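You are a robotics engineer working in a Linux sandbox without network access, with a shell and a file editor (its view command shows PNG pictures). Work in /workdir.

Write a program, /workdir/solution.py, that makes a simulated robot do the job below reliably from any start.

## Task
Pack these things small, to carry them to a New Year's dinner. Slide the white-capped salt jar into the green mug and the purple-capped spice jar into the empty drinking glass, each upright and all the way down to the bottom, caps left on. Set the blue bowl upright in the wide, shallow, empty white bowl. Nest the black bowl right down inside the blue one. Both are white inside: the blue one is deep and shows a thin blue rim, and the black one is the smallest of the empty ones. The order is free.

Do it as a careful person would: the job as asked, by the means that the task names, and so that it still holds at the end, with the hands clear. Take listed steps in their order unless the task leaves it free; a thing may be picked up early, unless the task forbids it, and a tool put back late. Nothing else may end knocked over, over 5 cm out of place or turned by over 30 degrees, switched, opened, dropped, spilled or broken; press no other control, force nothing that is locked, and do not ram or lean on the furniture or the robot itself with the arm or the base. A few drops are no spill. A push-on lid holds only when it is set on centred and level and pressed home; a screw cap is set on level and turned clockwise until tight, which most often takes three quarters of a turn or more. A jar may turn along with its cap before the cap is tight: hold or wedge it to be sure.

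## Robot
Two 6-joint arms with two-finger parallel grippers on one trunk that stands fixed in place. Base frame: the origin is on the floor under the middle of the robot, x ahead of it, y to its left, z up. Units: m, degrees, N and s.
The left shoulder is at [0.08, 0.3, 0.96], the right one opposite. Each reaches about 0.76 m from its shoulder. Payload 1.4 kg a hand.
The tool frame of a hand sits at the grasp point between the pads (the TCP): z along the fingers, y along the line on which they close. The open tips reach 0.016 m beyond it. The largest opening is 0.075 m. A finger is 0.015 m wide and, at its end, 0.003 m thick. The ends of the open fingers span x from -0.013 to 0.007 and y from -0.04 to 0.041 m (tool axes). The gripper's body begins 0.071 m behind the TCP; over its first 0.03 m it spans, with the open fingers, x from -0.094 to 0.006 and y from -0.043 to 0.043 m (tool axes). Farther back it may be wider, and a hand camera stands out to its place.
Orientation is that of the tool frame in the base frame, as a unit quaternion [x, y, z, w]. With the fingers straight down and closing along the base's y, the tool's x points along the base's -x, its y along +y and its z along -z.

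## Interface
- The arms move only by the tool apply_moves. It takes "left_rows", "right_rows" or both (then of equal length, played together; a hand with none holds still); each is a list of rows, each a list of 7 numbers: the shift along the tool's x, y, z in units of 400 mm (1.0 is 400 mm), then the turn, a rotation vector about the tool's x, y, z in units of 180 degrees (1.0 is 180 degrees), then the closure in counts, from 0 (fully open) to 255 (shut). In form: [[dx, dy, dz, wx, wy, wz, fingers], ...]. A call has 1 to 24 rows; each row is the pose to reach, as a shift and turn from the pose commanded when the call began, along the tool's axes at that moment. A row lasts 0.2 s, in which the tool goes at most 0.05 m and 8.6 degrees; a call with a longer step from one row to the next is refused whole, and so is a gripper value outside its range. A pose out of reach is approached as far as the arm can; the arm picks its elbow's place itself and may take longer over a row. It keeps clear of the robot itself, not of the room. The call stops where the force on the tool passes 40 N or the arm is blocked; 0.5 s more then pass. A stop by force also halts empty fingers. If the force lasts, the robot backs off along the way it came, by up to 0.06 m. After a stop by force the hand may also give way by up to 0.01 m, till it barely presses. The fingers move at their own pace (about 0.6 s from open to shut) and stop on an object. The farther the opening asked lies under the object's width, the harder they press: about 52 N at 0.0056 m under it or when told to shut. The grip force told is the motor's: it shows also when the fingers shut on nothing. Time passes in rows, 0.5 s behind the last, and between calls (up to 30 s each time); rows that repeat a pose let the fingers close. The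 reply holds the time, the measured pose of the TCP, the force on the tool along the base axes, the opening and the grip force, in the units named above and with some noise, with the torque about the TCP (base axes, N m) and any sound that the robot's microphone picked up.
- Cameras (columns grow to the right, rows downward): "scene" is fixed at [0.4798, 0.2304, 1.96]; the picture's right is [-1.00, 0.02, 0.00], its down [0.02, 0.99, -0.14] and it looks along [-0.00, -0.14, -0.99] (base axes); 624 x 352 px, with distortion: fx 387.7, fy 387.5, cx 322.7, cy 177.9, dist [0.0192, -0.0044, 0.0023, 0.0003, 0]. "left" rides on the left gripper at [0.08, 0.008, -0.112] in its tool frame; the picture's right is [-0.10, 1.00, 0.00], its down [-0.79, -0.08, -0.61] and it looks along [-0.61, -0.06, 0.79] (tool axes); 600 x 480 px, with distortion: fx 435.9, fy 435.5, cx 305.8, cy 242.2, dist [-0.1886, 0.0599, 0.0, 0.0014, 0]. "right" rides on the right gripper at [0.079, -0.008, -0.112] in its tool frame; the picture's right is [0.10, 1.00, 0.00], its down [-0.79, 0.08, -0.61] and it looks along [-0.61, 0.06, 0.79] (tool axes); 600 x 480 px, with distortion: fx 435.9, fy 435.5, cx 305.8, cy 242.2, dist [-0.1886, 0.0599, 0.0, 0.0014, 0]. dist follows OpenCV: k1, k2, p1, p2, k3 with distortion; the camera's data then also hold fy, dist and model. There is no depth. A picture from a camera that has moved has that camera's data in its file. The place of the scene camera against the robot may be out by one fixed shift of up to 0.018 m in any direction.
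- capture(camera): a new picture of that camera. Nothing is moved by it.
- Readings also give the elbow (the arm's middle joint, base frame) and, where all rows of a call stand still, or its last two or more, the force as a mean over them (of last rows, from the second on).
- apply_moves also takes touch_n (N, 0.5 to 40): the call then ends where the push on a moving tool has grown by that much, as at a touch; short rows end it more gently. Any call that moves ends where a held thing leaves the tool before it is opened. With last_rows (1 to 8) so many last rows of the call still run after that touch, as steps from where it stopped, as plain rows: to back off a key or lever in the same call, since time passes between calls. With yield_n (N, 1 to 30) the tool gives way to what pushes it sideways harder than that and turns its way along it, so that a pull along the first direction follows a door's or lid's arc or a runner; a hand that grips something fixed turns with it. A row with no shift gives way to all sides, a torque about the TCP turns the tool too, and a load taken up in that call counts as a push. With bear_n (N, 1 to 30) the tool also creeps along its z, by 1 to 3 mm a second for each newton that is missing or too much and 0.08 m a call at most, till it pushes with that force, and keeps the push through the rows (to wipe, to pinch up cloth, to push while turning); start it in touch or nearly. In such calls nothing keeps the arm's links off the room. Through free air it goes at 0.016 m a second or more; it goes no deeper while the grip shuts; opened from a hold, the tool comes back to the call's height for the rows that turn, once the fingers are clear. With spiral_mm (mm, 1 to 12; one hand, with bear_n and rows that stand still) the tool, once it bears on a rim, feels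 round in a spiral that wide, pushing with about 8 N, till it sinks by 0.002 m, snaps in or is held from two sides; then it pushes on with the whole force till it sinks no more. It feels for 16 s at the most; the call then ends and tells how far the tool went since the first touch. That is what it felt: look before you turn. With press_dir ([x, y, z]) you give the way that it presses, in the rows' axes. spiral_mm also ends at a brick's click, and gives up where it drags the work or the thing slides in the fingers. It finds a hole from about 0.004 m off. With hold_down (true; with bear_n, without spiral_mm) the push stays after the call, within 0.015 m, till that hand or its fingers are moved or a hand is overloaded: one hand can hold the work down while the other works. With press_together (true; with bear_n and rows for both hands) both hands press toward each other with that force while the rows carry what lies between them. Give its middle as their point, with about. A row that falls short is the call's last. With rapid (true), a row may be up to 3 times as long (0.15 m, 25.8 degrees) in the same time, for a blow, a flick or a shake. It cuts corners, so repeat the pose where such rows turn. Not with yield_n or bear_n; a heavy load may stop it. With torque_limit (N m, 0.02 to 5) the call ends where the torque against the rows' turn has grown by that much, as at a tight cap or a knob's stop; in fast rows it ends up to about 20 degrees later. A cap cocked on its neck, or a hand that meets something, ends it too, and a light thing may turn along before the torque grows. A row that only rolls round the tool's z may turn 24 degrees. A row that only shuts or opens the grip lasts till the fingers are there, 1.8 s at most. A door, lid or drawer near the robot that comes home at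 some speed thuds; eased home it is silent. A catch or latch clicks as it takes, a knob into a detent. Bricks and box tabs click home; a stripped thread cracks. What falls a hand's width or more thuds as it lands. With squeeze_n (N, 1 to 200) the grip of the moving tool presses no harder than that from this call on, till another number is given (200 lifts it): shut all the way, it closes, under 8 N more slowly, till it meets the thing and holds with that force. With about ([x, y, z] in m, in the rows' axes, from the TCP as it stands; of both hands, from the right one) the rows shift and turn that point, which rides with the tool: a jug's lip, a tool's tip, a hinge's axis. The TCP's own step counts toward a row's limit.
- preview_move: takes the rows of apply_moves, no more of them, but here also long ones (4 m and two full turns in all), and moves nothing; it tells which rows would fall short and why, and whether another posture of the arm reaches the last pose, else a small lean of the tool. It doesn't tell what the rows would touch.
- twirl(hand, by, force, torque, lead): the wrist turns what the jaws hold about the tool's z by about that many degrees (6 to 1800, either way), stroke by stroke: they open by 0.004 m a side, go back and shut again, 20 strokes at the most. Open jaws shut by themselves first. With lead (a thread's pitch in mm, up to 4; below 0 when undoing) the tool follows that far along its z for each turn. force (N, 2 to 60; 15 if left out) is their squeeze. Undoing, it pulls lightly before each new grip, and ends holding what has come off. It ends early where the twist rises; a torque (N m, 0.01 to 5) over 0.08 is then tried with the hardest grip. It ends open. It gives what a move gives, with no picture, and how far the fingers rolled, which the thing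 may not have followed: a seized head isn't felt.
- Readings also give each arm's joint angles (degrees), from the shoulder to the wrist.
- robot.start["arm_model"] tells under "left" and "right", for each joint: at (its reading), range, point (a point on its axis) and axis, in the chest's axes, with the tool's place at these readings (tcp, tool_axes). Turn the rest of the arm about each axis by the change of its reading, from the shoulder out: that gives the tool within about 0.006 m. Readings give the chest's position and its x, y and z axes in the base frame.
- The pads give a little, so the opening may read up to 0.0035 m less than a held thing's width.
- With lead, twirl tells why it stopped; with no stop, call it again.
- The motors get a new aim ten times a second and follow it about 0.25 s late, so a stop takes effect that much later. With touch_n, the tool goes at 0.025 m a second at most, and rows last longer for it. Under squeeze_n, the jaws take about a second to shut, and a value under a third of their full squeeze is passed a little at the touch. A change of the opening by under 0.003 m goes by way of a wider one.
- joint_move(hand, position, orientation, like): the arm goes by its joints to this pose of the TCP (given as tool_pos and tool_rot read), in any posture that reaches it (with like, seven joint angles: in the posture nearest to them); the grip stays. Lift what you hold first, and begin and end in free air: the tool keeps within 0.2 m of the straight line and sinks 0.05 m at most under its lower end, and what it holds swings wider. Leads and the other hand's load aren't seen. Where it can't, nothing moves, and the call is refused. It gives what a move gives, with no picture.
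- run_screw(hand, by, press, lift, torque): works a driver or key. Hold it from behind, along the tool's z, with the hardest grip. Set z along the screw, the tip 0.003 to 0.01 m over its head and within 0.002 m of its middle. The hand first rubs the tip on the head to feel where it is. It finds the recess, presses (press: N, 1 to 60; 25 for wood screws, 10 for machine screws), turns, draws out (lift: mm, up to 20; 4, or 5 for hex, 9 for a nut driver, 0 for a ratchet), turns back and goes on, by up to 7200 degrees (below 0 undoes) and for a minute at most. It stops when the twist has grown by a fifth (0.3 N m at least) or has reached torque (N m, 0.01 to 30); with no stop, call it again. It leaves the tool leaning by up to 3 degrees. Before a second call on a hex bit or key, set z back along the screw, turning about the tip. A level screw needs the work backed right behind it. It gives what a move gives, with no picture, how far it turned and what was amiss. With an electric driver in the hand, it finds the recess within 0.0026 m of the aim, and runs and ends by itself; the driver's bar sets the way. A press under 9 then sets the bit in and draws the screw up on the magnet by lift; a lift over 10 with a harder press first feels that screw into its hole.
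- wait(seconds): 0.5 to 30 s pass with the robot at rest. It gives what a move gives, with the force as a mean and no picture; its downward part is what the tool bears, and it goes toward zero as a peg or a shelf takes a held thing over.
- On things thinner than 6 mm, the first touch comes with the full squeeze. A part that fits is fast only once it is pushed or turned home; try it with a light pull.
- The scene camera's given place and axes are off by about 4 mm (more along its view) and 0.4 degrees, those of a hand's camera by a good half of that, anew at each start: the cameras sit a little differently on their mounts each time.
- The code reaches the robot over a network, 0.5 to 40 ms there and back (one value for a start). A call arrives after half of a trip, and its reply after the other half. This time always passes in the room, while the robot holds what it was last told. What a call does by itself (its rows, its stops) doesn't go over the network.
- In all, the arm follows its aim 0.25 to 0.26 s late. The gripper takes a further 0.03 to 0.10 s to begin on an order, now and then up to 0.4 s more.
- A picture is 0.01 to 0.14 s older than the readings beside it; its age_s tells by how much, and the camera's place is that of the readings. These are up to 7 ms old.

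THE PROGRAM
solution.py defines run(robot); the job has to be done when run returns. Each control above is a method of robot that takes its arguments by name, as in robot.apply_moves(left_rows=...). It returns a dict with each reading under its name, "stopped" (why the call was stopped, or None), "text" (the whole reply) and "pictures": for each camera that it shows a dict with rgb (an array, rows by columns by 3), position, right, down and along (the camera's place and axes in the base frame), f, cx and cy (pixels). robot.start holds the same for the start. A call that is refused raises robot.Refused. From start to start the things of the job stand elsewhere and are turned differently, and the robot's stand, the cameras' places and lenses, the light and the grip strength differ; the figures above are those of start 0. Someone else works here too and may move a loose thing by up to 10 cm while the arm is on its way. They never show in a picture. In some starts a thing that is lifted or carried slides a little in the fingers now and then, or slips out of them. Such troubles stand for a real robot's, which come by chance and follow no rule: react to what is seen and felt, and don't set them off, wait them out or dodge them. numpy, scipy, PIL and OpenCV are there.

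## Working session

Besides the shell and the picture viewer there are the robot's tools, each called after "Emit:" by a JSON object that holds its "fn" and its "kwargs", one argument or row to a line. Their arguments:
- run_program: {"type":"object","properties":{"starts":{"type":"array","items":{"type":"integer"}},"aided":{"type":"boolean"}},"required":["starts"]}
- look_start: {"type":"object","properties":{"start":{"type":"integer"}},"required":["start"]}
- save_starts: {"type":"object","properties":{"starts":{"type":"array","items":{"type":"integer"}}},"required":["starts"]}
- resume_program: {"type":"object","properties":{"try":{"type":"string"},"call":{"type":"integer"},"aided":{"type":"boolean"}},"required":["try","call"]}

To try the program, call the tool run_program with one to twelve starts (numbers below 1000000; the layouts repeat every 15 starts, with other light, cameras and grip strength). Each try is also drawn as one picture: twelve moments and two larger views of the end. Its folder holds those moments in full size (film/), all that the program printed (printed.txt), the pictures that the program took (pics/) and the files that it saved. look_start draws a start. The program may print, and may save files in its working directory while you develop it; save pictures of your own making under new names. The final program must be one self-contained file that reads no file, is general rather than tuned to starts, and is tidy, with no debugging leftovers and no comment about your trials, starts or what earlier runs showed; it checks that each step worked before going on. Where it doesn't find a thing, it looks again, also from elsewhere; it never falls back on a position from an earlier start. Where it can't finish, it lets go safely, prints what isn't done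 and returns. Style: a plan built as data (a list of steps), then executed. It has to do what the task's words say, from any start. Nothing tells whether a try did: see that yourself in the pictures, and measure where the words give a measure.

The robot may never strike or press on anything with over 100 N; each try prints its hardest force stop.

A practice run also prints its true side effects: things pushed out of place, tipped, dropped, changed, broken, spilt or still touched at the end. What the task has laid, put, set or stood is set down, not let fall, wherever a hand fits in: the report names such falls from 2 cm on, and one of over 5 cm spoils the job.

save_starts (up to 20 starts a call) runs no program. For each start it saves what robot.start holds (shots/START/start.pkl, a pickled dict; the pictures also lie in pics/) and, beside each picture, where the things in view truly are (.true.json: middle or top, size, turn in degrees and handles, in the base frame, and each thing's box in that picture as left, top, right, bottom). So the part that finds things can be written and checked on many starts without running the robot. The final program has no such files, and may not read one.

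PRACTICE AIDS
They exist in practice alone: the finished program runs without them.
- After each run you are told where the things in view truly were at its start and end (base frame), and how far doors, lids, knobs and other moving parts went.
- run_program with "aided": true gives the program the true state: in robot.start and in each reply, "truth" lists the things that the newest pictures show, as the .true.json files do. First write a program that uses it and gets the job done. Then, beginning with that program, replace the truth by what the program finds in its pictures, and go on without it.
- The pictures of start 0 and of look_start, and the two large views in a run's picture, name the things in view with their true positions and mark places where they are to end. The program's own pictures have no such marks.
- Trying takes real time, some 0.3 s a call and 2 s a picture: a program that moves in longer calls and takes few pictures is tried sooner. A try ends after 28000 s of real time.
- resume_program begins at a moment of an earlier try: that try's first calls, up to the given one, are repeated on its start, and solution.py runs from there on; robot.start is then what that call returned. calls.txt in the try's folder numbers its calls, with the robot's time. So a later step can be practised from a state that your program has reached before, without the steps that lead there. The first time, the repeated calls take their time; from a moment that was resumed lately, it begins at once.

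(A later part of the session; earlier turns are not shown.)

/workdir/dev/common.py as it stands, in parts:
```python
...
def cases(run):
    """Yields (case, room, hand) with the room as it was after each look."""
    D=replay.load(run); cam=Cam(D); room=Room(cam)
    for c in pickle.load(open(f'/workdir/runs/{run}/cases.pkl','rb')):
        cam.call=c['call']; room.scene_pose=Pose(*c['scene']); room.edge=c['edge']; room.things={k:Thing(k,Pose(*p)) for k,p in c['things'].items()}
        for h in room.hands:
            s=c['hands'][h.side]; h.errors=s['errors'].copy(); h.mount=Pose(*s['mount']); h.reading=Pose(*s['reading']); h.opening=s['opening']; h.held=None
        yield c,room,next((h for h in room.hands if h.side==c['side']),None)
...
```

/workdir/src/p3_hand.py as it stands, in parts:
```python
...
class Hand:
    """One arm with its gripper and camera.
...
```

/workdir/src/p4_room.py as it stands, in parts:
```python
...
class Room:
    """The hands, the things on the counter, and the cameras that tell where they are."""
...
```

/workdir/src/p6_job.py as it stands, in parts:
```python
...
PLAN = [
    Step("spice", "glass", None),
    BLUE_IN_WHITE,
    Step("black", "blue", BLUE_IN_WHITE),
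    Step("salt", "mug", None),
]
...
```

Emit:
{"fn": "run_program", "kwargs": {
  "starts": [2,1,4],
  "aided": true
}}

```text
start 2: the program ran to its end; ended at 171 s after 124 calls; force stops 0; side effects: serving bowl tipped; picture: runs/010_start2/film.png
truly, at the start (base frame, m): coarse salt jar middle [0.665, -0.29, 0.954], turned -90.0 degrees; mug middle [0.714, -0.156, 0.961], turned -159.0 degrees; garlic powder jar middle [0.704, 0.131, 0.957], turned -4.0 degrees; tumbler middle [0.635, 0.268, 0.96], turned -2.0 degrees; noodle bowl middle [0.52, -0.37, 0.956], turned 89.0 degrees; pasta bowl middle [0.497, -0.101, 0.936], turned -84.0 degrees; cereal bowl middle [0.469, 0.215, 0.948], turned 168.0 degrees; top drawer middle [0.628, -0.349, 0.784], slid to 0.0 (shut 0.0, open 0.475); coarse salt cap middle [0.665, -0.29, 0.989], turned -90.0 degrees; second drawer middle [0.628, -0.349, 0.639], slid to 0.0 (shut 0.0, open 0.475); pan cupboard door middle [0.429, 0.141, 0.513], turned to 0.0 degrees (shut 0.0, open 108.0); black pepper jar middle [0.725, -0.365, 0.957], turned -70.0 degrees; black pepper cap middle [0.725, -0.365, 0.995], turned -70.0 degrees; garlic powder cap middle [0.704, 0.131, 0.995], turned -4.0 degrees
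truly, at the end (base frame, m): coarse salt jar middle [0.665, -0.29, 0.954], turned -90.0 degrees; mug middle [0.714, -0.156, 0.961], turned -159.0 degrees; garlic powder jar middle [0.638, 0.267, 0.969], turned -30.0 degrees; tumbler middle [0.635, 0.268, 0.96], turned -2.0 degrees; noodle bowl middle [0.477, -0.369, 0.968], turned 88.0 degrees; pasta bowl middle [0.497, -0.101, 0.936], turned -84.0 degrees; cereal bowl middle [0.469, 0.215, 0.948], turned 168.0 degrees
truly, parts that move: top drawer slides from 0 (shut) to 475 (open) mm: 0 at the start, 0 to 0 on the way, 0 at the end; second drawer slides from 0 (shut) to 475 (open) mm: 0 at the start, 0 to 0 on the way, 0 at the end; pan cupboard door turns from 0 (shut) to 108 (open) degrees: 0 at the start, 0 to 0 on the way, 0 at the end; rear left burner knob turns from 0 (shut) to 150 (open) degrees: 0 at the start, 0 to 0 on the way, 0 at the end; pepper mill crank turns from 0 (shut) to 360 (open) degrees: 0 at the start, 0 to 0 on the way, 0 at the end; kitchen scale tare button slides from 0 (shut) to 2 (open) mm: -0 at the start, -0 to -0 on the way, -0 at the end; oven mode dial turns from 0 (shut) to 270 (open) degrees: 0 at the start, 0 to 0 on the way, 0 at the end; front left burner knob turns from 0 (shut) to 150 (open) degrees: 0 at the start, 0 to 0 on the way, 0 at the end
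blue bowl: the blue bowl has moved
blue bowl: the right arm was stopped: stopped in row 9 (right hand): the held thing left the tool; the commanded pose is now the measured one
Not done: the blue bowl isn't in the white bowl.
Not done: the black bowl isn't in the blue bowl.
Not done: the salt jar isn't in the green mug.

start 1: the program ran to its end; ended at 361 s after 272 calls; force stops 0; side effects: none; picture: runs/010_start1/film.png
truly, at the start (base frame, m): coarse salt jar middle [0.665, -0.09, 0.954], turned -90.0 degrees; mug middle [0.733, 0.039, 0.961], turned 47.0 degrees; garlic powder jar middle [0.703, 0.242, 0.957], turned 118.0 degrees; tumbler middle [0.659, 0.507, 0.96], turned -89.0 degrees; noodle bowl middle [0.495, -0.076, 0.956], turned -84.0 degrees; pasta bowl middle [0.507, 0.168, 0.936], turned 85.0 degrees; cereal bowl middle [0.5, 0.472, 0.948], turned -140.0 degrees; top drawer middle [0.628, -0.149, 0.784], slid to 0.0 (shut 0.0, open 0.475); pan cupboard door middle [0.429, 0.341, 0.513], turned to 0.0 degrees (shut 0.0, open 108.0); garlic powder cap middle [0.703, 0.242, 0.995], turned 118.0 degrees; rear left burner knob middle [0.719, -0.393, 0.925], turned to 0.0 degrees (shut 0.0, open 150.0); coarse salt cap middle [0.665, -0.09, 0.989], turned -90.0 degrees; second drawer middle [0.628, -0.149, 0.639], slid to 0.0 (shut 0.0, open 0.475); black pepper jar middle [0.725, -0.165, 0.957], turned -70.0 degrees
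truly, at the end (base frame, m): coarse salt jar middle [0.73, 0.024, 0.961], turned -55.0 degrees; mug middle [0.737, 0.039, 0.961], turned 44.0 degrees; garlic powder jar middle [0.666, 0.505, 0.969], turned -144.0 degrees; tumbler middle [0.659, 0.507, 0.96], turned -89.0 degrees; noodle bowl middle [0.504, 0.167, 0.963], turned -60.0 degrees; pasta bowl middle [0.507, 0.168, 0.936], turned 85.0 degrees; cereal bowl middle [0.504, 0.166, 0.971], turned -180.0 degrees; teaspoon middle [0.545, -0.541, 0.921], turned -90.0 degrees; rice glass middle [0.54, -0.65, 0.96], turned -90.0 degrees
truly, parts that move: top drawer slides from 0 (shut) to 475 (open) mm: 0 at the start, 0 to 0 on the way, 0 at the end; pan cupboard door turns from 0 (shut) to 108 (open) degrees: 0 at the start, 0 to 0 on the way, 0 at the end; rear left burner knob turns from 0 (shut) to 150 (open) degrees: 0 at the start, 0 to 0 on the way, 0 at the end; second drawer slides from 0 (shut) to 475 (open) mm: 0 at the start, 0 to 0 on the way, 0 at the end; oven mode dial turns from 0 (shut) to 270 (open) degrees: 0 at the start, 0 to 0 on the way, 0 at the end; pepper mill crank turns from 0 (shut) to 360 (open) degrees: 0 at the start, 0 to 0 on the way, 0 at the end; kitchen scale tare button slides from 0 (shut) to 2 (open) mm: -0 at the start, -0 to -0 on the way, -0 at the end; front left burner knob turns from 0 (shut) to 150 (open) degrees: 0 at the start, 0 to 0 on the way, 0 at the end
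spice jar: the black bowl has moved

start 4: the program ran to its end; ended at 238 s after 172 calls; force stops 0; side effects: none; picture: runs/010_start4/film.png
truly, at the start (base frame, m): coarse salt jar middle [0.665, -0.19, 0.954], turned -90.0 degrees; mug middle [0.74, -0.025, 0.961], turned 20.0 degrees; garlic powder jar middle [0.696, 0.172, 0.957], turned -131.0 degrees; tumbler middle [0.653, 0.272, 0.96], turned -8.0 degrees; noodle bowl middle [0.503, -0.21, 0.956], turned 89.0 degrees; pasta bowl middle [0.504, 0.05, 0.936], turned -85.0 degrees; cereal bowl middle [0.494, 0.395, 0.948], turned 61.0 degrees; top drawer middle [0.628, -0.249, 0.784], slid to 0.0 (shut 0.0, open 0.475); oven mode dial middle [0.367, -0.63, 0.812], turned to 0.0 degrees (shut 0.0, open 270.0); coarse salt cap middle [0.665, -0.19, 0.989], turned -90.0 degrees; pan cupboard door middle [0.429, 0.241, 0.513], turned to 0.0 degrees (shut 0.0, open 108.0); second drawer middle [0.628, -0.249, 0.639], slid to 0.0 (shut 0.0, open 0.475); black pepper jar middle [0.725, -0.265, 0.957], turned -70.0 degrees; garlic powder cap middle [0.696, 0.172, 0.995], turned -131.0 degrees; teaspoon middle [0.545, -0.641, 0.921], turned -90.0 degrees; black pepper cap middle [0.725, -0.265, 0.995], turned -70.0 degrees
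truly, at the end (base frame, m): coarse salt jar middle [0.731, -0.029, 0.961], turned -76.0 degrees; mug middle [0.741, -0.024, 0.961], turned 22.0 degrees; garlic powder jar middle [0.655, 0.271, 0.969], turned -99.0 degrees; tumbler middle [0.653, 0.272, 0.96], turned -8.0 degrees; noodle bowl middle [0.504, 0.051, 0.963], turned 117.0 degrees; pasta bowl middle [0.504, 0.05, 0.936], turned -85.0 degrees; cereal bowl middle [0.494, 0.395, 0.948], turned 61.0 degrees; oven mode dial middle [0.367, -0.63, 0.812], turned to 0.0 degrees (shut 0.0, open 270.0)
truly, parts that move: top drawer slides from 0 (shut) to 475 (open) mm: 0 at the start, 0 to 0 on the way, 0 at the end; oven mode dial turns from 0 (shut) to 270 (open) degrees: 0 at the start, 0 to 0 on the way, 0 at the end; pan cupboard door turns from 0 (shut) to 108 (open) degrees: 0 at the start, 0 to 0 on the way, 0 at the end; second drawer slides from 0 (shut) to 475 (open) mm: 0 at the start, 0 to 0 on the way, 0 at the end; pepper mill crank turns from 0 (shut) to 360 (open) degrees: 0 at the start, 0 to 0 on the way, 0 at the end; rear left burner knob turns from 0 (shut) to 150 (open) degrees: 0 at the start, 0 to 0 on the way, 0 at the end; kitchen scale tare button slides from 0 (shut) to 2 (open) mm: -0 at the start, -0 to -0 on the way, -0 at the end; front left burner knob turns from 0 (shut) to 150 (open) degrees: 0 at the start, 0 to 0 on the way, 0 at the end
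Not done: the blue bowl isn't in the white bowl.
Not done: the black bowl isn't in the blue bowl.
```

```bash
cd /workdir
awk '/MOVE blue/{f=1} f' runs/010_start2/debug.txt | cut -c1-210 | head -90
```

```text
MOVE blue right merit 25 pitch 31.0 white [ 0.49 -0.1   0.92]
== pick
  #90 r n2 t136 d[0. 0. 0.] p[ 220.5 -459.  1165.6] F[1.5, 0.3, 0.1] w75.0 g0.1   
  #91 r n8 t138 d[ -0.4  140.36  98.51] p[ 366.9 -409.5 1100.6] F[1.2, -1.9, 3.8] w75.0 g0.1   
LOOK   hand [-0.3 -0.4  1.1] white[-2.7  0.5  1.2] blue[-2.  -0.7  0.7]
       whi83/85 blu54/73 bla57/68 mug30/45 gla30/48 sal30/30 spi26/26 pep28/28 || blu88/89
  #94 r n6 t140 d[60.78 48.52 68.3 ] p[ 439.  -354.1 1052.2] F[-2.2, -1.2, 1.3] w75.0 g0.1   
    settled [0.7 0.5 0. ] [-0.1  0.1 -0.1] sag [-0.3 -0.2  0.1  0.2  0.4  0.2]
LOOK {'blue'}  hand [ 0.3 -1.1 -0.5] white[-2.8  0.5  1.2] blue[-2.7 -0.9  0.5]
       whi83/85 blu51/55 bla59/68 mug30/45 gla31/48 sal30/30 spi26/26 pep28/28 || blu118/177
== step_back Trouble('the blue bowl has moved')
  #97 r n2 t142 d[0. 0. 0.] p[ 438.9 -354.1 1052.1] F[-1.1, -0.7, 1.0] w75.0 g0.0   
  #98 r n12 t144 d[-128.85 -109.55 -200.4 ] p[ 228.2 -455.8 1154.8] F[1.2, 0.6, -2.6] w75.0 g0.0   
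LOOK   white[-2.7  0.5  1.3] blue[-2.4 -1.2  0.5]
       whi83/85 blu56/72 bla57/68 mug31/45 gla31/48 sal30/30 spi26/26 pep28/28
MOVE blue right merit 25 pitch 31.0 white [ 0.49 -0.1   0.92]
== pick
  #100 r n2 t146 d[0. 0. 0.] p[ 228.2 -455.8 1154.9] F[0.8, 0.1, -2.3] w75.0 g0.0   
  #101 r n8 t148 d[ -7.26 104.16  93.8 ] p[ 349.5 -431.5 1103.3] F[-1.2, -1.4, 0.5] w75.0 g0.1   
LOOK   hand [-0.3  0.5  0.4] white[-2.7  0.5  1.3] blue[-2.4 -1.4  0.5]
       whi83/85 blu53/72 bla59/68 mug29/45 gla32/48 sal30/30 spi26/26 pep28/28 || blu101/103
  #104 r n7 t150 d[45.17 51.22 76.93] p[ 432.3 -395.7 1054.9] F[-1.6, -0.9, 1.4] w75.0 g0.0   
    settled [-0.8 -0.2 -2.9] [0.  0.2 0.1] sag [-0.5 -0.2  0.3  0.2  0.4  0.1]
LOOK   hand [ 0.6 -1.1 -0.5] white[-2.7  0.5  1.3] blue[-2.7 -1.2  0.5]
       whi83/85 blu46/60 bla58/68 mug29/45 gla31/48 sal30/30 spi26/26 pep28/28 || blu89/122
  #107 r n4 t152 d[-0.28 -6.27  7.07] p[ 432.7 -395.4 1038. ] F[2.9, -2.4, 2.6] w75.0 g0.0   
       miss [-0.7  0.1  1.7] [-0.1 -0.2 -0.1] sag [-0.5 -0.5  0.3  0.2  0.4  0.1]
  #108 r n4 t153 d[-1.38 -7.65 11.35] p[ 431.5 -395.1 1024.8] F[1.0, -1.7, 1.2] w75.0 g0.0   
       miss [ 0.2  0.2 -0.4] [ 0.   0.3 -0.2] sag [-0.3 -0.5  0.3  0.2  0.1  0.3]
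  #109 r n5 t155 d[ -0.73 -10.19  17.87] p[ 431.4 -394.6 1009.1] F[0.4, -1.0, 2.4] w75.0 g0.1   
       miss [-0.   0.1  0. ] [0.  0.3 0.1] sag [-0.3 -0.5  0.3  0.2  0.1  0.3]
LOOK   hand [ 0.4 -0.4 -0.1] white[-2.8  0.5  1.3] blue[-2.7 -1.2  0.5]
       whi83/85 blu51/60 bla60/68 mug29/45 gla32/48 sal30/30 spi26/26 pep28/28 || blu85/124
  #112 r n5 t157 d[ -0.96 -12.12  19.63] p[ 431.1 -394.5  987.9] F[-0.9, -0.5, 1.4] w75.0 g0.0   
       miss [ 0.1  0.2 -0.4] [0.3 0.1 0.3] sag [-0.3 -0.2  0.3  0.2  0.1  0. ]
    settled [ 0.1  0.2 -0.4] [0.3 0.1 0.3] sag [-0.3 -0.2  0.3  0.2  0.1  0. ]
LOOK   hand [ 0.1 -0.1 -0.2] white[-2.8  0.5  1.3] blue[-2.7 -1.3  0.5]
       whi83/85 blu51/60 bla57/68 mug30/45 gla32/48 sal30/30 spi26/26 pep28/28 || blu56/87
  #115 r n2 t159 d[0. 0. 0.] p[ 430.4 -393.9  985.9] F[-0.8, -0.5, 2.2] w12.1 g55.1 {'squeeze_n': 50}  
  #116 r n9 t161 d[  2.3   34.61 -59.87] p[ 410.4 -388.1 1024.2] F[-3.8, 2.6, -8.2] w11.5 g54.2   
       miss [20.2 -5.6 28.6] [-2.3 -7.1  0.1] sag [-0.3 -0.4 -1.8 -3.2  0.7  0. ]
  #117 r n6 t163 d[  3.78  31.06 -18.21] p[ 426.4 -394.3 1043.3] F[-0.7, 0.5, -6.7] w11.5 g54.6   
       miss [3.9 0.6 9.4] [-0.1 -2.9  0. ] sag [-0.3 -1.8 -1.8 -5.2  1.6  0.5]
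  #118 r n3 t164 d[ 0.07  7.49 -6.82] p[ 429.6 -394.9 1052.9] F[1.9, 0.3, -5.4] w11.5 g55.1   
       miss [ 0.6  1.2 -0.2] [ 0.3 -0.2 -0. ] sag [-0.3 -1.8 -1.6 -5.5  1.8  0.7]
    settled [ 0.6  1.2 -0.2] [ 0.3 -0.2 -0. ] sag [-0.3 -1.8 -1.6 -5.5  1.8  0.7]
LOOK   hand [0. 0. 0.] grip [  3.9 -12.8   7. ] [7.9 1.  0.6] score 0.60 white[-2.8  0.5  1.3] blue[-4.2  0.6  5.3]tilt8.2/8
       whi83/85 blu63/78 bla59/68 mug29/45 gla32/48 sal30/30 spi26/26 pep28/28 || blu49/78
== place
  #121 r n10 t167 d[164.63 -19.64 -48.09] p[ 452.9 -264.9 1122.9] F[-0.5, 0.3, -1.3] w0.0 g41.8  stopped in row 9 (right hand): the held thing left the tool; the commanded pose is now the measured one 
== step_back Trouble('the right arm was stopped: stopped in row 9 (right hand): the held thing left the tool; the commanded pose is now the measured one')
  #122 r n2 t168 d[0. 0. 0.] p[ 452.9 -265.1 1122.9] F[-0.7, -0.4, 0.0] w75.0 g0.1   
  #123 r n11 t171 d[-166.25 -135.06 -210.92] p[ 225.7 -456.4 1157.1] F[0.5, 0.8, -1.6] w75.0 g0.0   
LOOK  UNSEEN {'blue'} white[-2.7  0.5  1.3] blue[ 73.1 110.8 -11.5]tilt0.0/49
       whi77/79 blu8/73 bla57/68 mug29/45 gla32/48 sal30/30 spi26/26 pep28/28
MOVE salt right merit -2 pitch 63.0 mug [ 0.73 -0.15  0.92]
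MOVE salt right merit -2 pitch 63.0 mug [ 0.73 -0.15  0.92]
cpu 23.974203863
```

View /workdir/runs/010_start2/film.png

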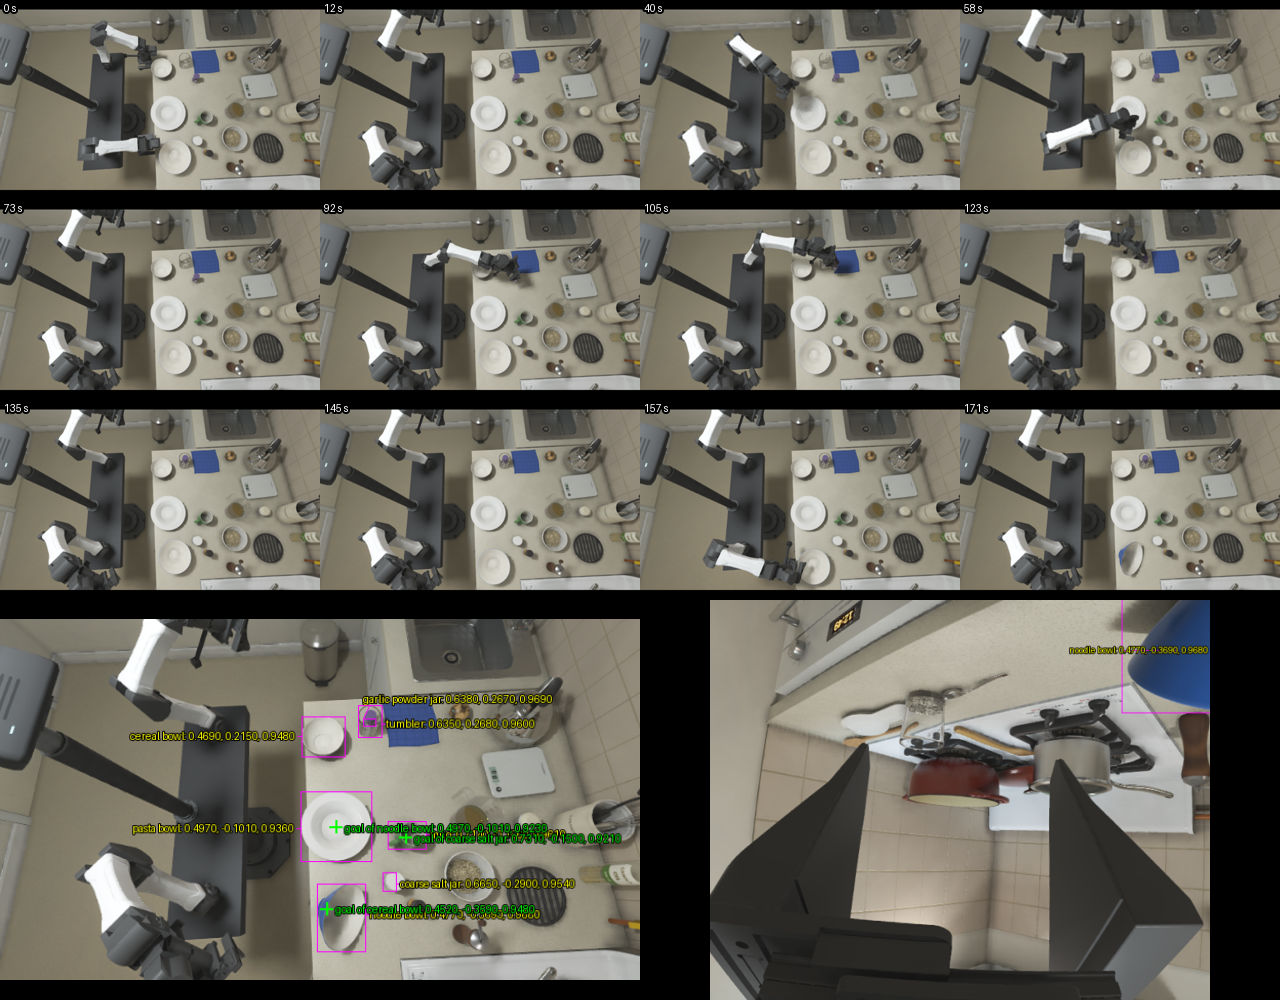

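```bash
cd /workdir && cat > dev/s.sh <<'EOF'
#!/bin/bash
# short view of a try's debug log: s.sh RUN [from-pattern] [lines]
awk -v p="${2:-MOVE}" '$0~p{f=1} f' /workdir/runs/$1/debug.txt | grep -E "MOVE|==|SET DOWN|EXAMINED|^   foot|stopped|squeeze|grip|UNSEEN|LOOK \{|Trace|Error|cpu" | cut -c1-${4:-190} | head -${3:-70}
EOF
chmod +x dev/s.sh; dev/s.sh 010_start1; echo; dev/s.sh 010_start4 "MOVE blue" 30
```

```text
MOVE spice left merit 20 pitch 72.0 glass [0.67 0.51 0.93]
== pick
  #65 l n2 t103 d[0. 0. 0.] p[700.6 250.6 998.9] F[-0.6, -0.3, 1.2] w37.4 g49.9 {'squeeze_n': 50}  
LOOK   hand [0.2 0.3 0.3] grip [ 1.3  1.3 -0.4] [-0.2  0.4  0.6] score 0.99 glass[ 9.7  0.8 -0.3] spice[13.7 -0.6  0. ]tilt0.9/0
== place
LOOK {'black'}  hand [0. 0. 0.] grip [0. 0. 0.] [ 0. -0. -0.] score 0.95 black[18.1 -9.5  0.2] glass[ 9.5  0.8 -0.3] spice[11.7  5.5  0.9]tilt2.4/3
== step_back Trouble('the black bowl has moved')
LOOK   hand [0. 0. 0.] grip [0. 0. 0.] [0. 0. 0.] score 0.95 glass[ 9.5  0.8 -0.3] spice[11.7  5.5  0.9]tilt2.4/3
== place
LOOK   hand [0. 0. 0.] grip [ 0. -0.  0.] [-0. -0. -0.] score 0.88 glass[ 9.5  0.8 -0.3] spice[8.4 3.8 0.8]tilt11.7/12
    SET DOWN [-1.2 -1.8 -1.7] [-0.9  1.6 -0.4] sag [-0.1  0.2 -0.8  0.6 -0.1 -0.2] foot [673.3 511.6 927.9] tilt 3.8 true (array([0.66, 0.5 , 0.97]), 4)
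== let_go
== examine
LOOK {'black'}  hand [ 1.1 -1.8  0.6] black[ 8.  -0.2  0.2] glass[ 7.9  0.7 -0.7] spice[ 7.4  0.9 -0.3]
EXAMINED glass[ 8.6  0.6 -0.7] spice[ 6.6  1.1 -0.3]
   foot [672.6 506.2 925.7] tilt 0.1 in glass
MOVE blue left merit 25 pitch 31.0 white [0.52 0.17 0.92]
== pick
  #111 l n2 t159 d[0. 0. 0.] p[441.7 -12.7 990.1] F[2.0, -2.4, 1.8] w12.2 g49.0 {'squeeze_n': 50}  
LOOK   hand [ 0.5  0.7 -0.1] grip [ -2.1 -11.8   2.2] [6.7 0.2 0.2] score 0.56 white[ 9.4 -1.2  1.1] blue[ 9.4 -1.4  3.1]tilt7.5/8
== place
LOOK   hand [-0.7 -1.  -0.8] grip [0. 0. 0.] [ 0. -0.  0.] score 0.54 white[ 9.8 -1.4  1. ] blue[9.9 0.4 1.6]tilt3.6/4
LOOK   hand [-0.7  1.1 -0.3] grip [-0. -0.  0.] [-0.  0.  0.] score 0.53 white[ 8.8 -0.6  0.9] blue[ 9.1 -0.5  0.5]tilt0.2/1
    SET DOWN [2.4 1.1 4.1] [-0.2 -0.4  0.6] sag [-0.1 -0.4  0.1 -0.   0.3  0.2] foot [512.6 165.8 918.7] tilt 0.4 true (array([0.51, 0.17, 0.96]), 0)
== let_go
== examine
EXAMINED white[ 9.1 -0.8  0.9] blue[7.9 0.3 2.3]
   foot [512.8 167.6 922.8] tilt 0.4 in white
MOVE black left merit 25 pitch 46.0 blue [0.51 0.17 0.94]
== pick
  #155 l n2 t210 d[0. 0. 0.] p[508.8 400.7 979.6] F[0.8, 1.0, 1.5] w5.2 g56.0 {'squeeze_n': 50}  
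LOOK   hand [0. 0. 0.] grip [  7.7 -10.7   3.6] [ 5.4 -0.7 -5.7] score 0.73 blue[8.  0.3 2.3] black[8.2 2.2 1.3]tilt7.8/8
== place
LOOK   hand [-0.9  0.3  0.8] grip [0. 0. 0.] [-0.  0. -0.] score 0.72 blue[6.5 0.9 2.2] black[8.4 1.  0.7]tilt5.0/5
LOOK   hand [-0.2 -0.5  0. ] grip [0. 0. 0.] [-0. -0.  0.] score 0.71 blue[6.  1.1 2.1] black[8.1 1.  1.7]
    SET DOWN [-2.7  2.4  1.8] [ 1.1 -0.2 -0.6] sag [-0.1 -0.3  0.6 -1.6 -0.3  0.4] foot [512.6 165.1 937.6] tilt 1.1 true (array([0.5 , 0.17, 0.97]), 1)
== let_go
== examine
EXAMINED blue[ 8.4 -0.2  2. ]tilt0.6/0 black[7.6 0.6 4.4]tilt0.5/1
   foot [511.3 166.5 941.4] tilt 0.5 in blue
MOVE salt right merit 13 pitch 63.0 None [ 0.46 -0.12  0.91]
== pick
  #203 r n2 t275 d[0. 0. 0.] p[664.4 -93.2 999.1] F[-0.3, 0.0, 1.1] w51.1 g48.2 {'squeeze_n': 50}  
LOOK   hand [-0.1 -1.3  0.5] grip [ 0.  0. -0.] [0. 0. 0.] score 0.78 mug[12.   0.6  1.3] salt[ 9.6 -0.8  1. ]tilt1.6/2
== place
LOOK   hand [-1.  -0.4 -1. ] grip [ 0.  0. -0.] [ 0. -0.  0.] score 0.66 mug[12.1  0.6  1.4] salt[10.3 -0.4  2.1]tilt0.8/1
LOOK   hand [-1.9 -0.5 -0.2] grip [ 0.  0. -0.] [-0.  0. -0.] score 0.57 mug[11.7  0.7  0.6] salt[ 9.4 -2.5  4. ]tilt0.2/1
    SET DOWN [-2.6 -0.3 -2.8] [-0.7  1.3 -0.2] sag [ 0.2 -0.5  0.6 -0.  -0.   0.5] foot [ 466.1 -117.   916.9] tilt 1.5 true (array([ 0.46, -0.11,  0.95]), 2)
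== let_go
== examine
LOOK  UNSEEN {'glass'} hand [-1.1  0.   0.7] mug[12.   0.6  0.7] salt[10.5 -0.5  1.1]
LOOK  UNSEEN {'glass'} mug[11.9  0.6  0.7] salt[ 9.8 -0.3  1.1]
EXAMINED mug[11.9  0.6  0.7] salt[ 9.8 -0.3  1.1]
   foot [ 466.8 -114.3  915.1] tilt 0.0 in None
MOVE salt left merit 12 pitch 84.0 mug [0.73 0.03 0.92]
== pick
  #244 l n2 t322 d[0. 0. 0.] p[ 459.4 -103.   987.4] F[-1.5, 0.6, 2.5] w51.4 g48.8 {'squeeze_n': 50}  
LOOK   hand [0. 0. 0.] grip [0. 0. 0.] [ 0. -0.  0.] score 0.94 mug[12.   0.6  0.7] salt[ 8.8 -0.8  3.4]tilt1.3/2
== place
LOOK   hand [0. 0. 0.] grip [0. 0. 0.] [ 0.  0. -0.] score 0.78 mug[11.9  0.2  0.7] salt[8.7 2.5 0.3]tilt9.2/9
LOOK   hand [0. 0. 0.] grip [0. 0. 0.] [ 0. -0.  0.] score 0.80 mug[11.9  0.2  0.7] salt[ 6.  -0.8  0.4]tilt7.9/8
    SET DOWN [-0.8  0.5 -2.9] [ 0.6  2.2 -0. ] sag [ 0.1  0.1  1.4 -1.9 -0.7  0.8] foot [736.4  24.6 938.2] tilt 2.3 true (array([0.73, 0.03, 0.98]), 2)
== let_go
== examine
LOOK {'blue'}  hand [-0.3 -0.6 -1. ] blue[ 6.9 12.2  2.2] mug[10.5 -0.3  0.7] salt[8.8 1.1 0.2]
EXAMINED mug[11.2 -0.2  0.8] salt[9.2 1.1 0.2]
   foot [739.2  25.1 921.2] tilt 0.0 in mug
cpu 57.63955028

MOVE blue right merit 25 pitch 31.0 white [0.51 0.05 0.92]
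== pick
  #104 r n2 t151 d[0. 0. 0.] p[ 423.  -224.   993.1] F[-0.5, 0.8, 2.4] w11.8 g43.0 {'squeeze_n': 50}  
LOOK   hand [-0.3 -1.  -1.1] grip [ -1.6 -15.9   0.9] [7.8 2.7 1.7] score 0.62 white[ 1.9 -2.7  2.8] blue[ 1.3 -5.2  1.5]tilt9.4/10
== place
LOOK   hand [ 0.2 -0.7 -0.9] grip [ 0.  0. -0.] [-0. -0. -0.] score 0.61 white[ 1.9 -2.8  2.8] blue[ 3.  -4.8  2.1]tilt0.6/1
LOOK   hand [-0.4  0.1  0.6] grip [ 1.7 -0.9 -1.8] [ 0.9 -0.3 -0.3] score 0.72 white[ 1.8 -2.6  2.7] blue[ 0.7 -3.5  4.6]tilt1.2/2
    SET DOWN [2.4 1.3 3.6] [-0.2 -0.4  0.3] sag [-0.5  0.1  0.4 -0.3  0.6 -0.5] foot [503.1  46.  921.2] tilt 0.4 true (array([0.5 , 0.05, 0.96]), 0)
== let_go
== examine
LOOK {'blue'}  white[ 2.  -2.3  2.7] blue[ 1.  -3.1 -6.6]
EXAMINED white[ 2.  -2.3  2.7] blue[ 1.  -3.1 -6.6]
   foot [505.   47.9 913.9] tilt 0.0 in None
MOVE blue left merit 2 pitch 31.0 white [0.51 0.05 0.93]
MOVE salt right merit 19 pitch 72.0 mug [ 0.73 -0.03  0.92]
== pick
  #145 r n2 t203 d[0. 0. 0.] p[ 659.1 -192.8 1000.7] F[0.0, -0.1, 2.2] w51.2 g43.9 {'squeeze_n': 50}  
LOOK   hand [-0.1 -0.4 -1.4] grip [0. 0. 0.] [-0.  0.  0.] score 0.80 mug[ 2.3 -3.1  2.1] salt[ 2.4 -3.3 -0. ]tilt0.3/1
== place
LOOK   hand [0. 0. 0.] grip [ 0.6  1.7 -1.1] [-1.   0.7  0.5] score 0.87 mug[ 2.3 -3.1  2.1] salt[ 2.4 -0.5 -1.7]tilt7.9/9
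LOOK   hand [0. 0. 0.] grip [ 0.  0. -0.] [ 0. -0. -0.] score 0.87 mug[ 1.8 -3.1  2.1] salt[ 1.5  0.2 -1. ]tilt12.1/13
    SET DOWN [-3.1 -1.1  1.7] [-0.5  1.7 -0.3] sag [-0.2  0.3 -0.6 -0.4  0.9  0.4] foot [731.3 -31.8 934.5] tilt 3.8 true (array([ 0.73, -0.03,  0.98]), 4)
== let_go
== examine
EXAMINED mug[ 3.  -3.3  2.5] salt[ 1.4 -2.8  1.5]
   foot [732.4 -31.8 922.5] tilt 0.0 in mug
MOVE blue left merit 3 pitch 31.0 white [0.51 0.05 0.93]
cpu 26.405249589
```

```bash
cd /workdir && awk '/MOVE blue/{f=1} f' runs/010_start4/debug.txt | awk '/== examine/{f=1} f' | cut -c1-200 | head -12; grep -B1 -A2 "LOOK {'black'}\|LOOK {'blue'}\|UNSEEN" runs/010_start1/debug.txt | cut -c1-170 | head -30; ls runs/010_start4/look1[23]*; cat dev/mont.py
```

```text
== examine
  #125 r n22 t183 d[   3.21   50.68 -111.94] p[ 379.1  -31.4 1162.5] F[-1.6, -1.6, -1.4] w75.0 g0.1   
  #126 r n2 t184 d[0. 0. 0.] p[ 379.3  -31.6 1162.6] F[-1.6, -1.3, -4.0] w75.0 g0.0   
LOOK   hand [-1.   1.9  2.8] white[ 1.9 -2.8  2.6] blue[ 0.1 -3.   3.9]tilt0.6/0
       whi93/133 blu72/114 bla83/109 mug33/43 gla38/48 sal28/28 spi31/31 pep27/27 || whi9/11 blu115/116 bla167/191 mug153/155 gla41/60 spi59/72
  #129 r n15 t188 d[ 257.65 -235.23 -290.02] p[ 217.  -454.7 1170.6] F[-0.9, -2.3, 4.1] w75.0 g0.0   
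LOOK {'blue'}  white[ 2.  -2.3  2.7] blue[ 1.  -3.1 -6.6]
       whi106/133 blu74/112 bla83/109 mug33/43 gla37/48 sal28/28 spi31/31 pep27/27
EXAMINED white[ 2.  -2.3  2.7] blue[ 1.  -3.1 -6.6]
   foot [505.   47.9 913.9] tilt 0.0 in None
MOVE blue left merit 2 pitch 31.0 white [0.51 0.05 0.93]
MOVE salt right merit 19 pitch 72.0 mug [ 0.73 -0.03  0.92]
  #70 l n13 t111 d[ -34.43  120.05 -119.43] p[ 695.4  401.  1111.5] F[9.4, 0.0, 3.0] w37.4 g48.8   
LOOK {'black'}  hand [0. 0. 0.] grip [0. 0. 0.] [ 0. -0. -0.] score 0.95 black[18.1 -9.5  0.2] glass[ 9.5  0.8 -0.3] spice[11.7  5.5  0.9]tilt2.4/3
       whi90/91 blu72/89 bla16/21 mug41/46 gla15/22 sal28/28 spi0/16 pep26/26 || spi82/133
== step_back Trouble('the black bowl has moved')
--
  #91 l n2 t137 d[0. 0. 0.] p[ 525.6  449.3 1151.1] F[4.0, 1.9, 4.2] w75.1 g0.1   
LOOK {'black'}  hand [ 1.1 -1.8  0.6] black[ 8.  -0.2  0.2] glass[ 7.9  0.7 -0.7] spice[ 7.4  0.9 -0.3]
       whi90/91 blu72/89 bla37/37 mug42/46 gla19/48 sal28/28 spi27/27 pep26/26 || gla68/73 spi31/62
  #94 l n11 t141 d[ 193.88   84.36 -227.95] p[ 213.8  453.8 1157.7] F[2.6, -0.7, 1.9] w75.1 g0.0   
--
  #223 r n2 t300 d[0. 0. 0.] p[ 304.1 -172.9 1121. ] F[-0.3, -0.1, -2.3] w75.1 g0.1   
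LOOK  UNSEEN {'glass'} hand [-1.1  0.   0.7] mug[12.   0.6  0.7] salt[10.5 -0.5  1.1]
       whi63/91 blu27/78 bla60/60 mug42/46 gla21/48 sal28/28 spi26/26 pep26/26 || whi60/86 blu133/212 bla176/214 mug112/127 gla1/40 sal47/47 spi32/65 pep16/25
  #226 r n12 t304 d[  87.48 -217.56 -170.14] p[ 217.4 -450.3 1155.4] F[-0.9, 1.0, -6.3] w75.1 g0.1   
LOOK  UNSEEN {'glass'} mug[11.9  0.6  0.7] salt[ 9.8 -0.3  1.1]
       whi65/91 blu26/78 bla60/60 mug42/46 gla23/48 sal28/28 spi27/27 pep26/26
EXAMINED mug[11.9  0.6  0.7] salt[ 9.8 -0.3  1.1]
--
  #268 l n2 t356 d[0. 0. 0.] p[ 581.1   80.4 1122.5] F[1.1, -0.8, -0.1] w75.1 g0.2   
LOOK {'blue'}  hand [-0.3 -0.6 -1. ] blue[ 6.9 12.2  2.2] mug[10.5 -0.3  0.7] salt[8.8 1.1 0.2]
       whi36/38 blu26/34 bla23/23 mug40/46 gla21/48 sal28/28 spi27/27 pep26/26 || mug142/157 sal47/47 pep6/26
  #271 l n17 t361 d[ 272.78  172.08 -405.54] p[ 213.   448.5 1148. ] F[2.2, -1.6, 3.3] w75.1 g0.0   
runs/010_start4/look128h.jpg
runs/010_start4/look128s.jpg
runs/010_start4/look130s.jpg
runs/010_start4/look134h.jpg
runs/010_start4/look134s.jpg
runs/010_start4/look137h.jpg
runs/010_start4/look137s.jpg
import sys,cv2,numpy as np
out=sys.argv[1]; cols=int(sys.argv[2]); sc=float(sys.argv[3]); ims=[]
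for f in sys.argv[4:]:
    im=cv2.imread(f); im=cv2.resize(im,None,fx=sc,fy=sc,interpolation=cv2.INTER_AREA if sc<1 else cv2.INTER_CUBIC)
    cv2.putText(im,f.split('/')[-1][:-4],(5,15),0,0.5,(0,255,255),1); ims.append(im)
H=max(i.shape[0] for i in ims); W=max(i.shape[1] for i in ims)
ims=[cv2.copyMakeBorder(i,0,H-i.shape[0],0,W-i.shape[1],0) for i in ims]
while len(ims)%cols: ims.append(np.zeros_like(ims[0]))
cv2.imwrite(out,np.vstack([np.hstack(ims[i:i+cols]) for i in range(0,len(ims),cols)]))
```

```bash
cd /workdir && python3 dev/mont.py view/m.png 3 0.85 runs/010_start1/look072s.jpg runs/010_start1/look225h.jpg runs/010_start1/look227s.jpg runs/010_start1/look270s.jpg runs/010_start1/look270h.jpg runs/010_start4/look128h.jpg; tail -c 600 runs/010_start4/printed.txt
```

```text
Not done: the blue bowl isn't in the white bowl.
Not done: the black bowl isn't in the blue bowl.
```

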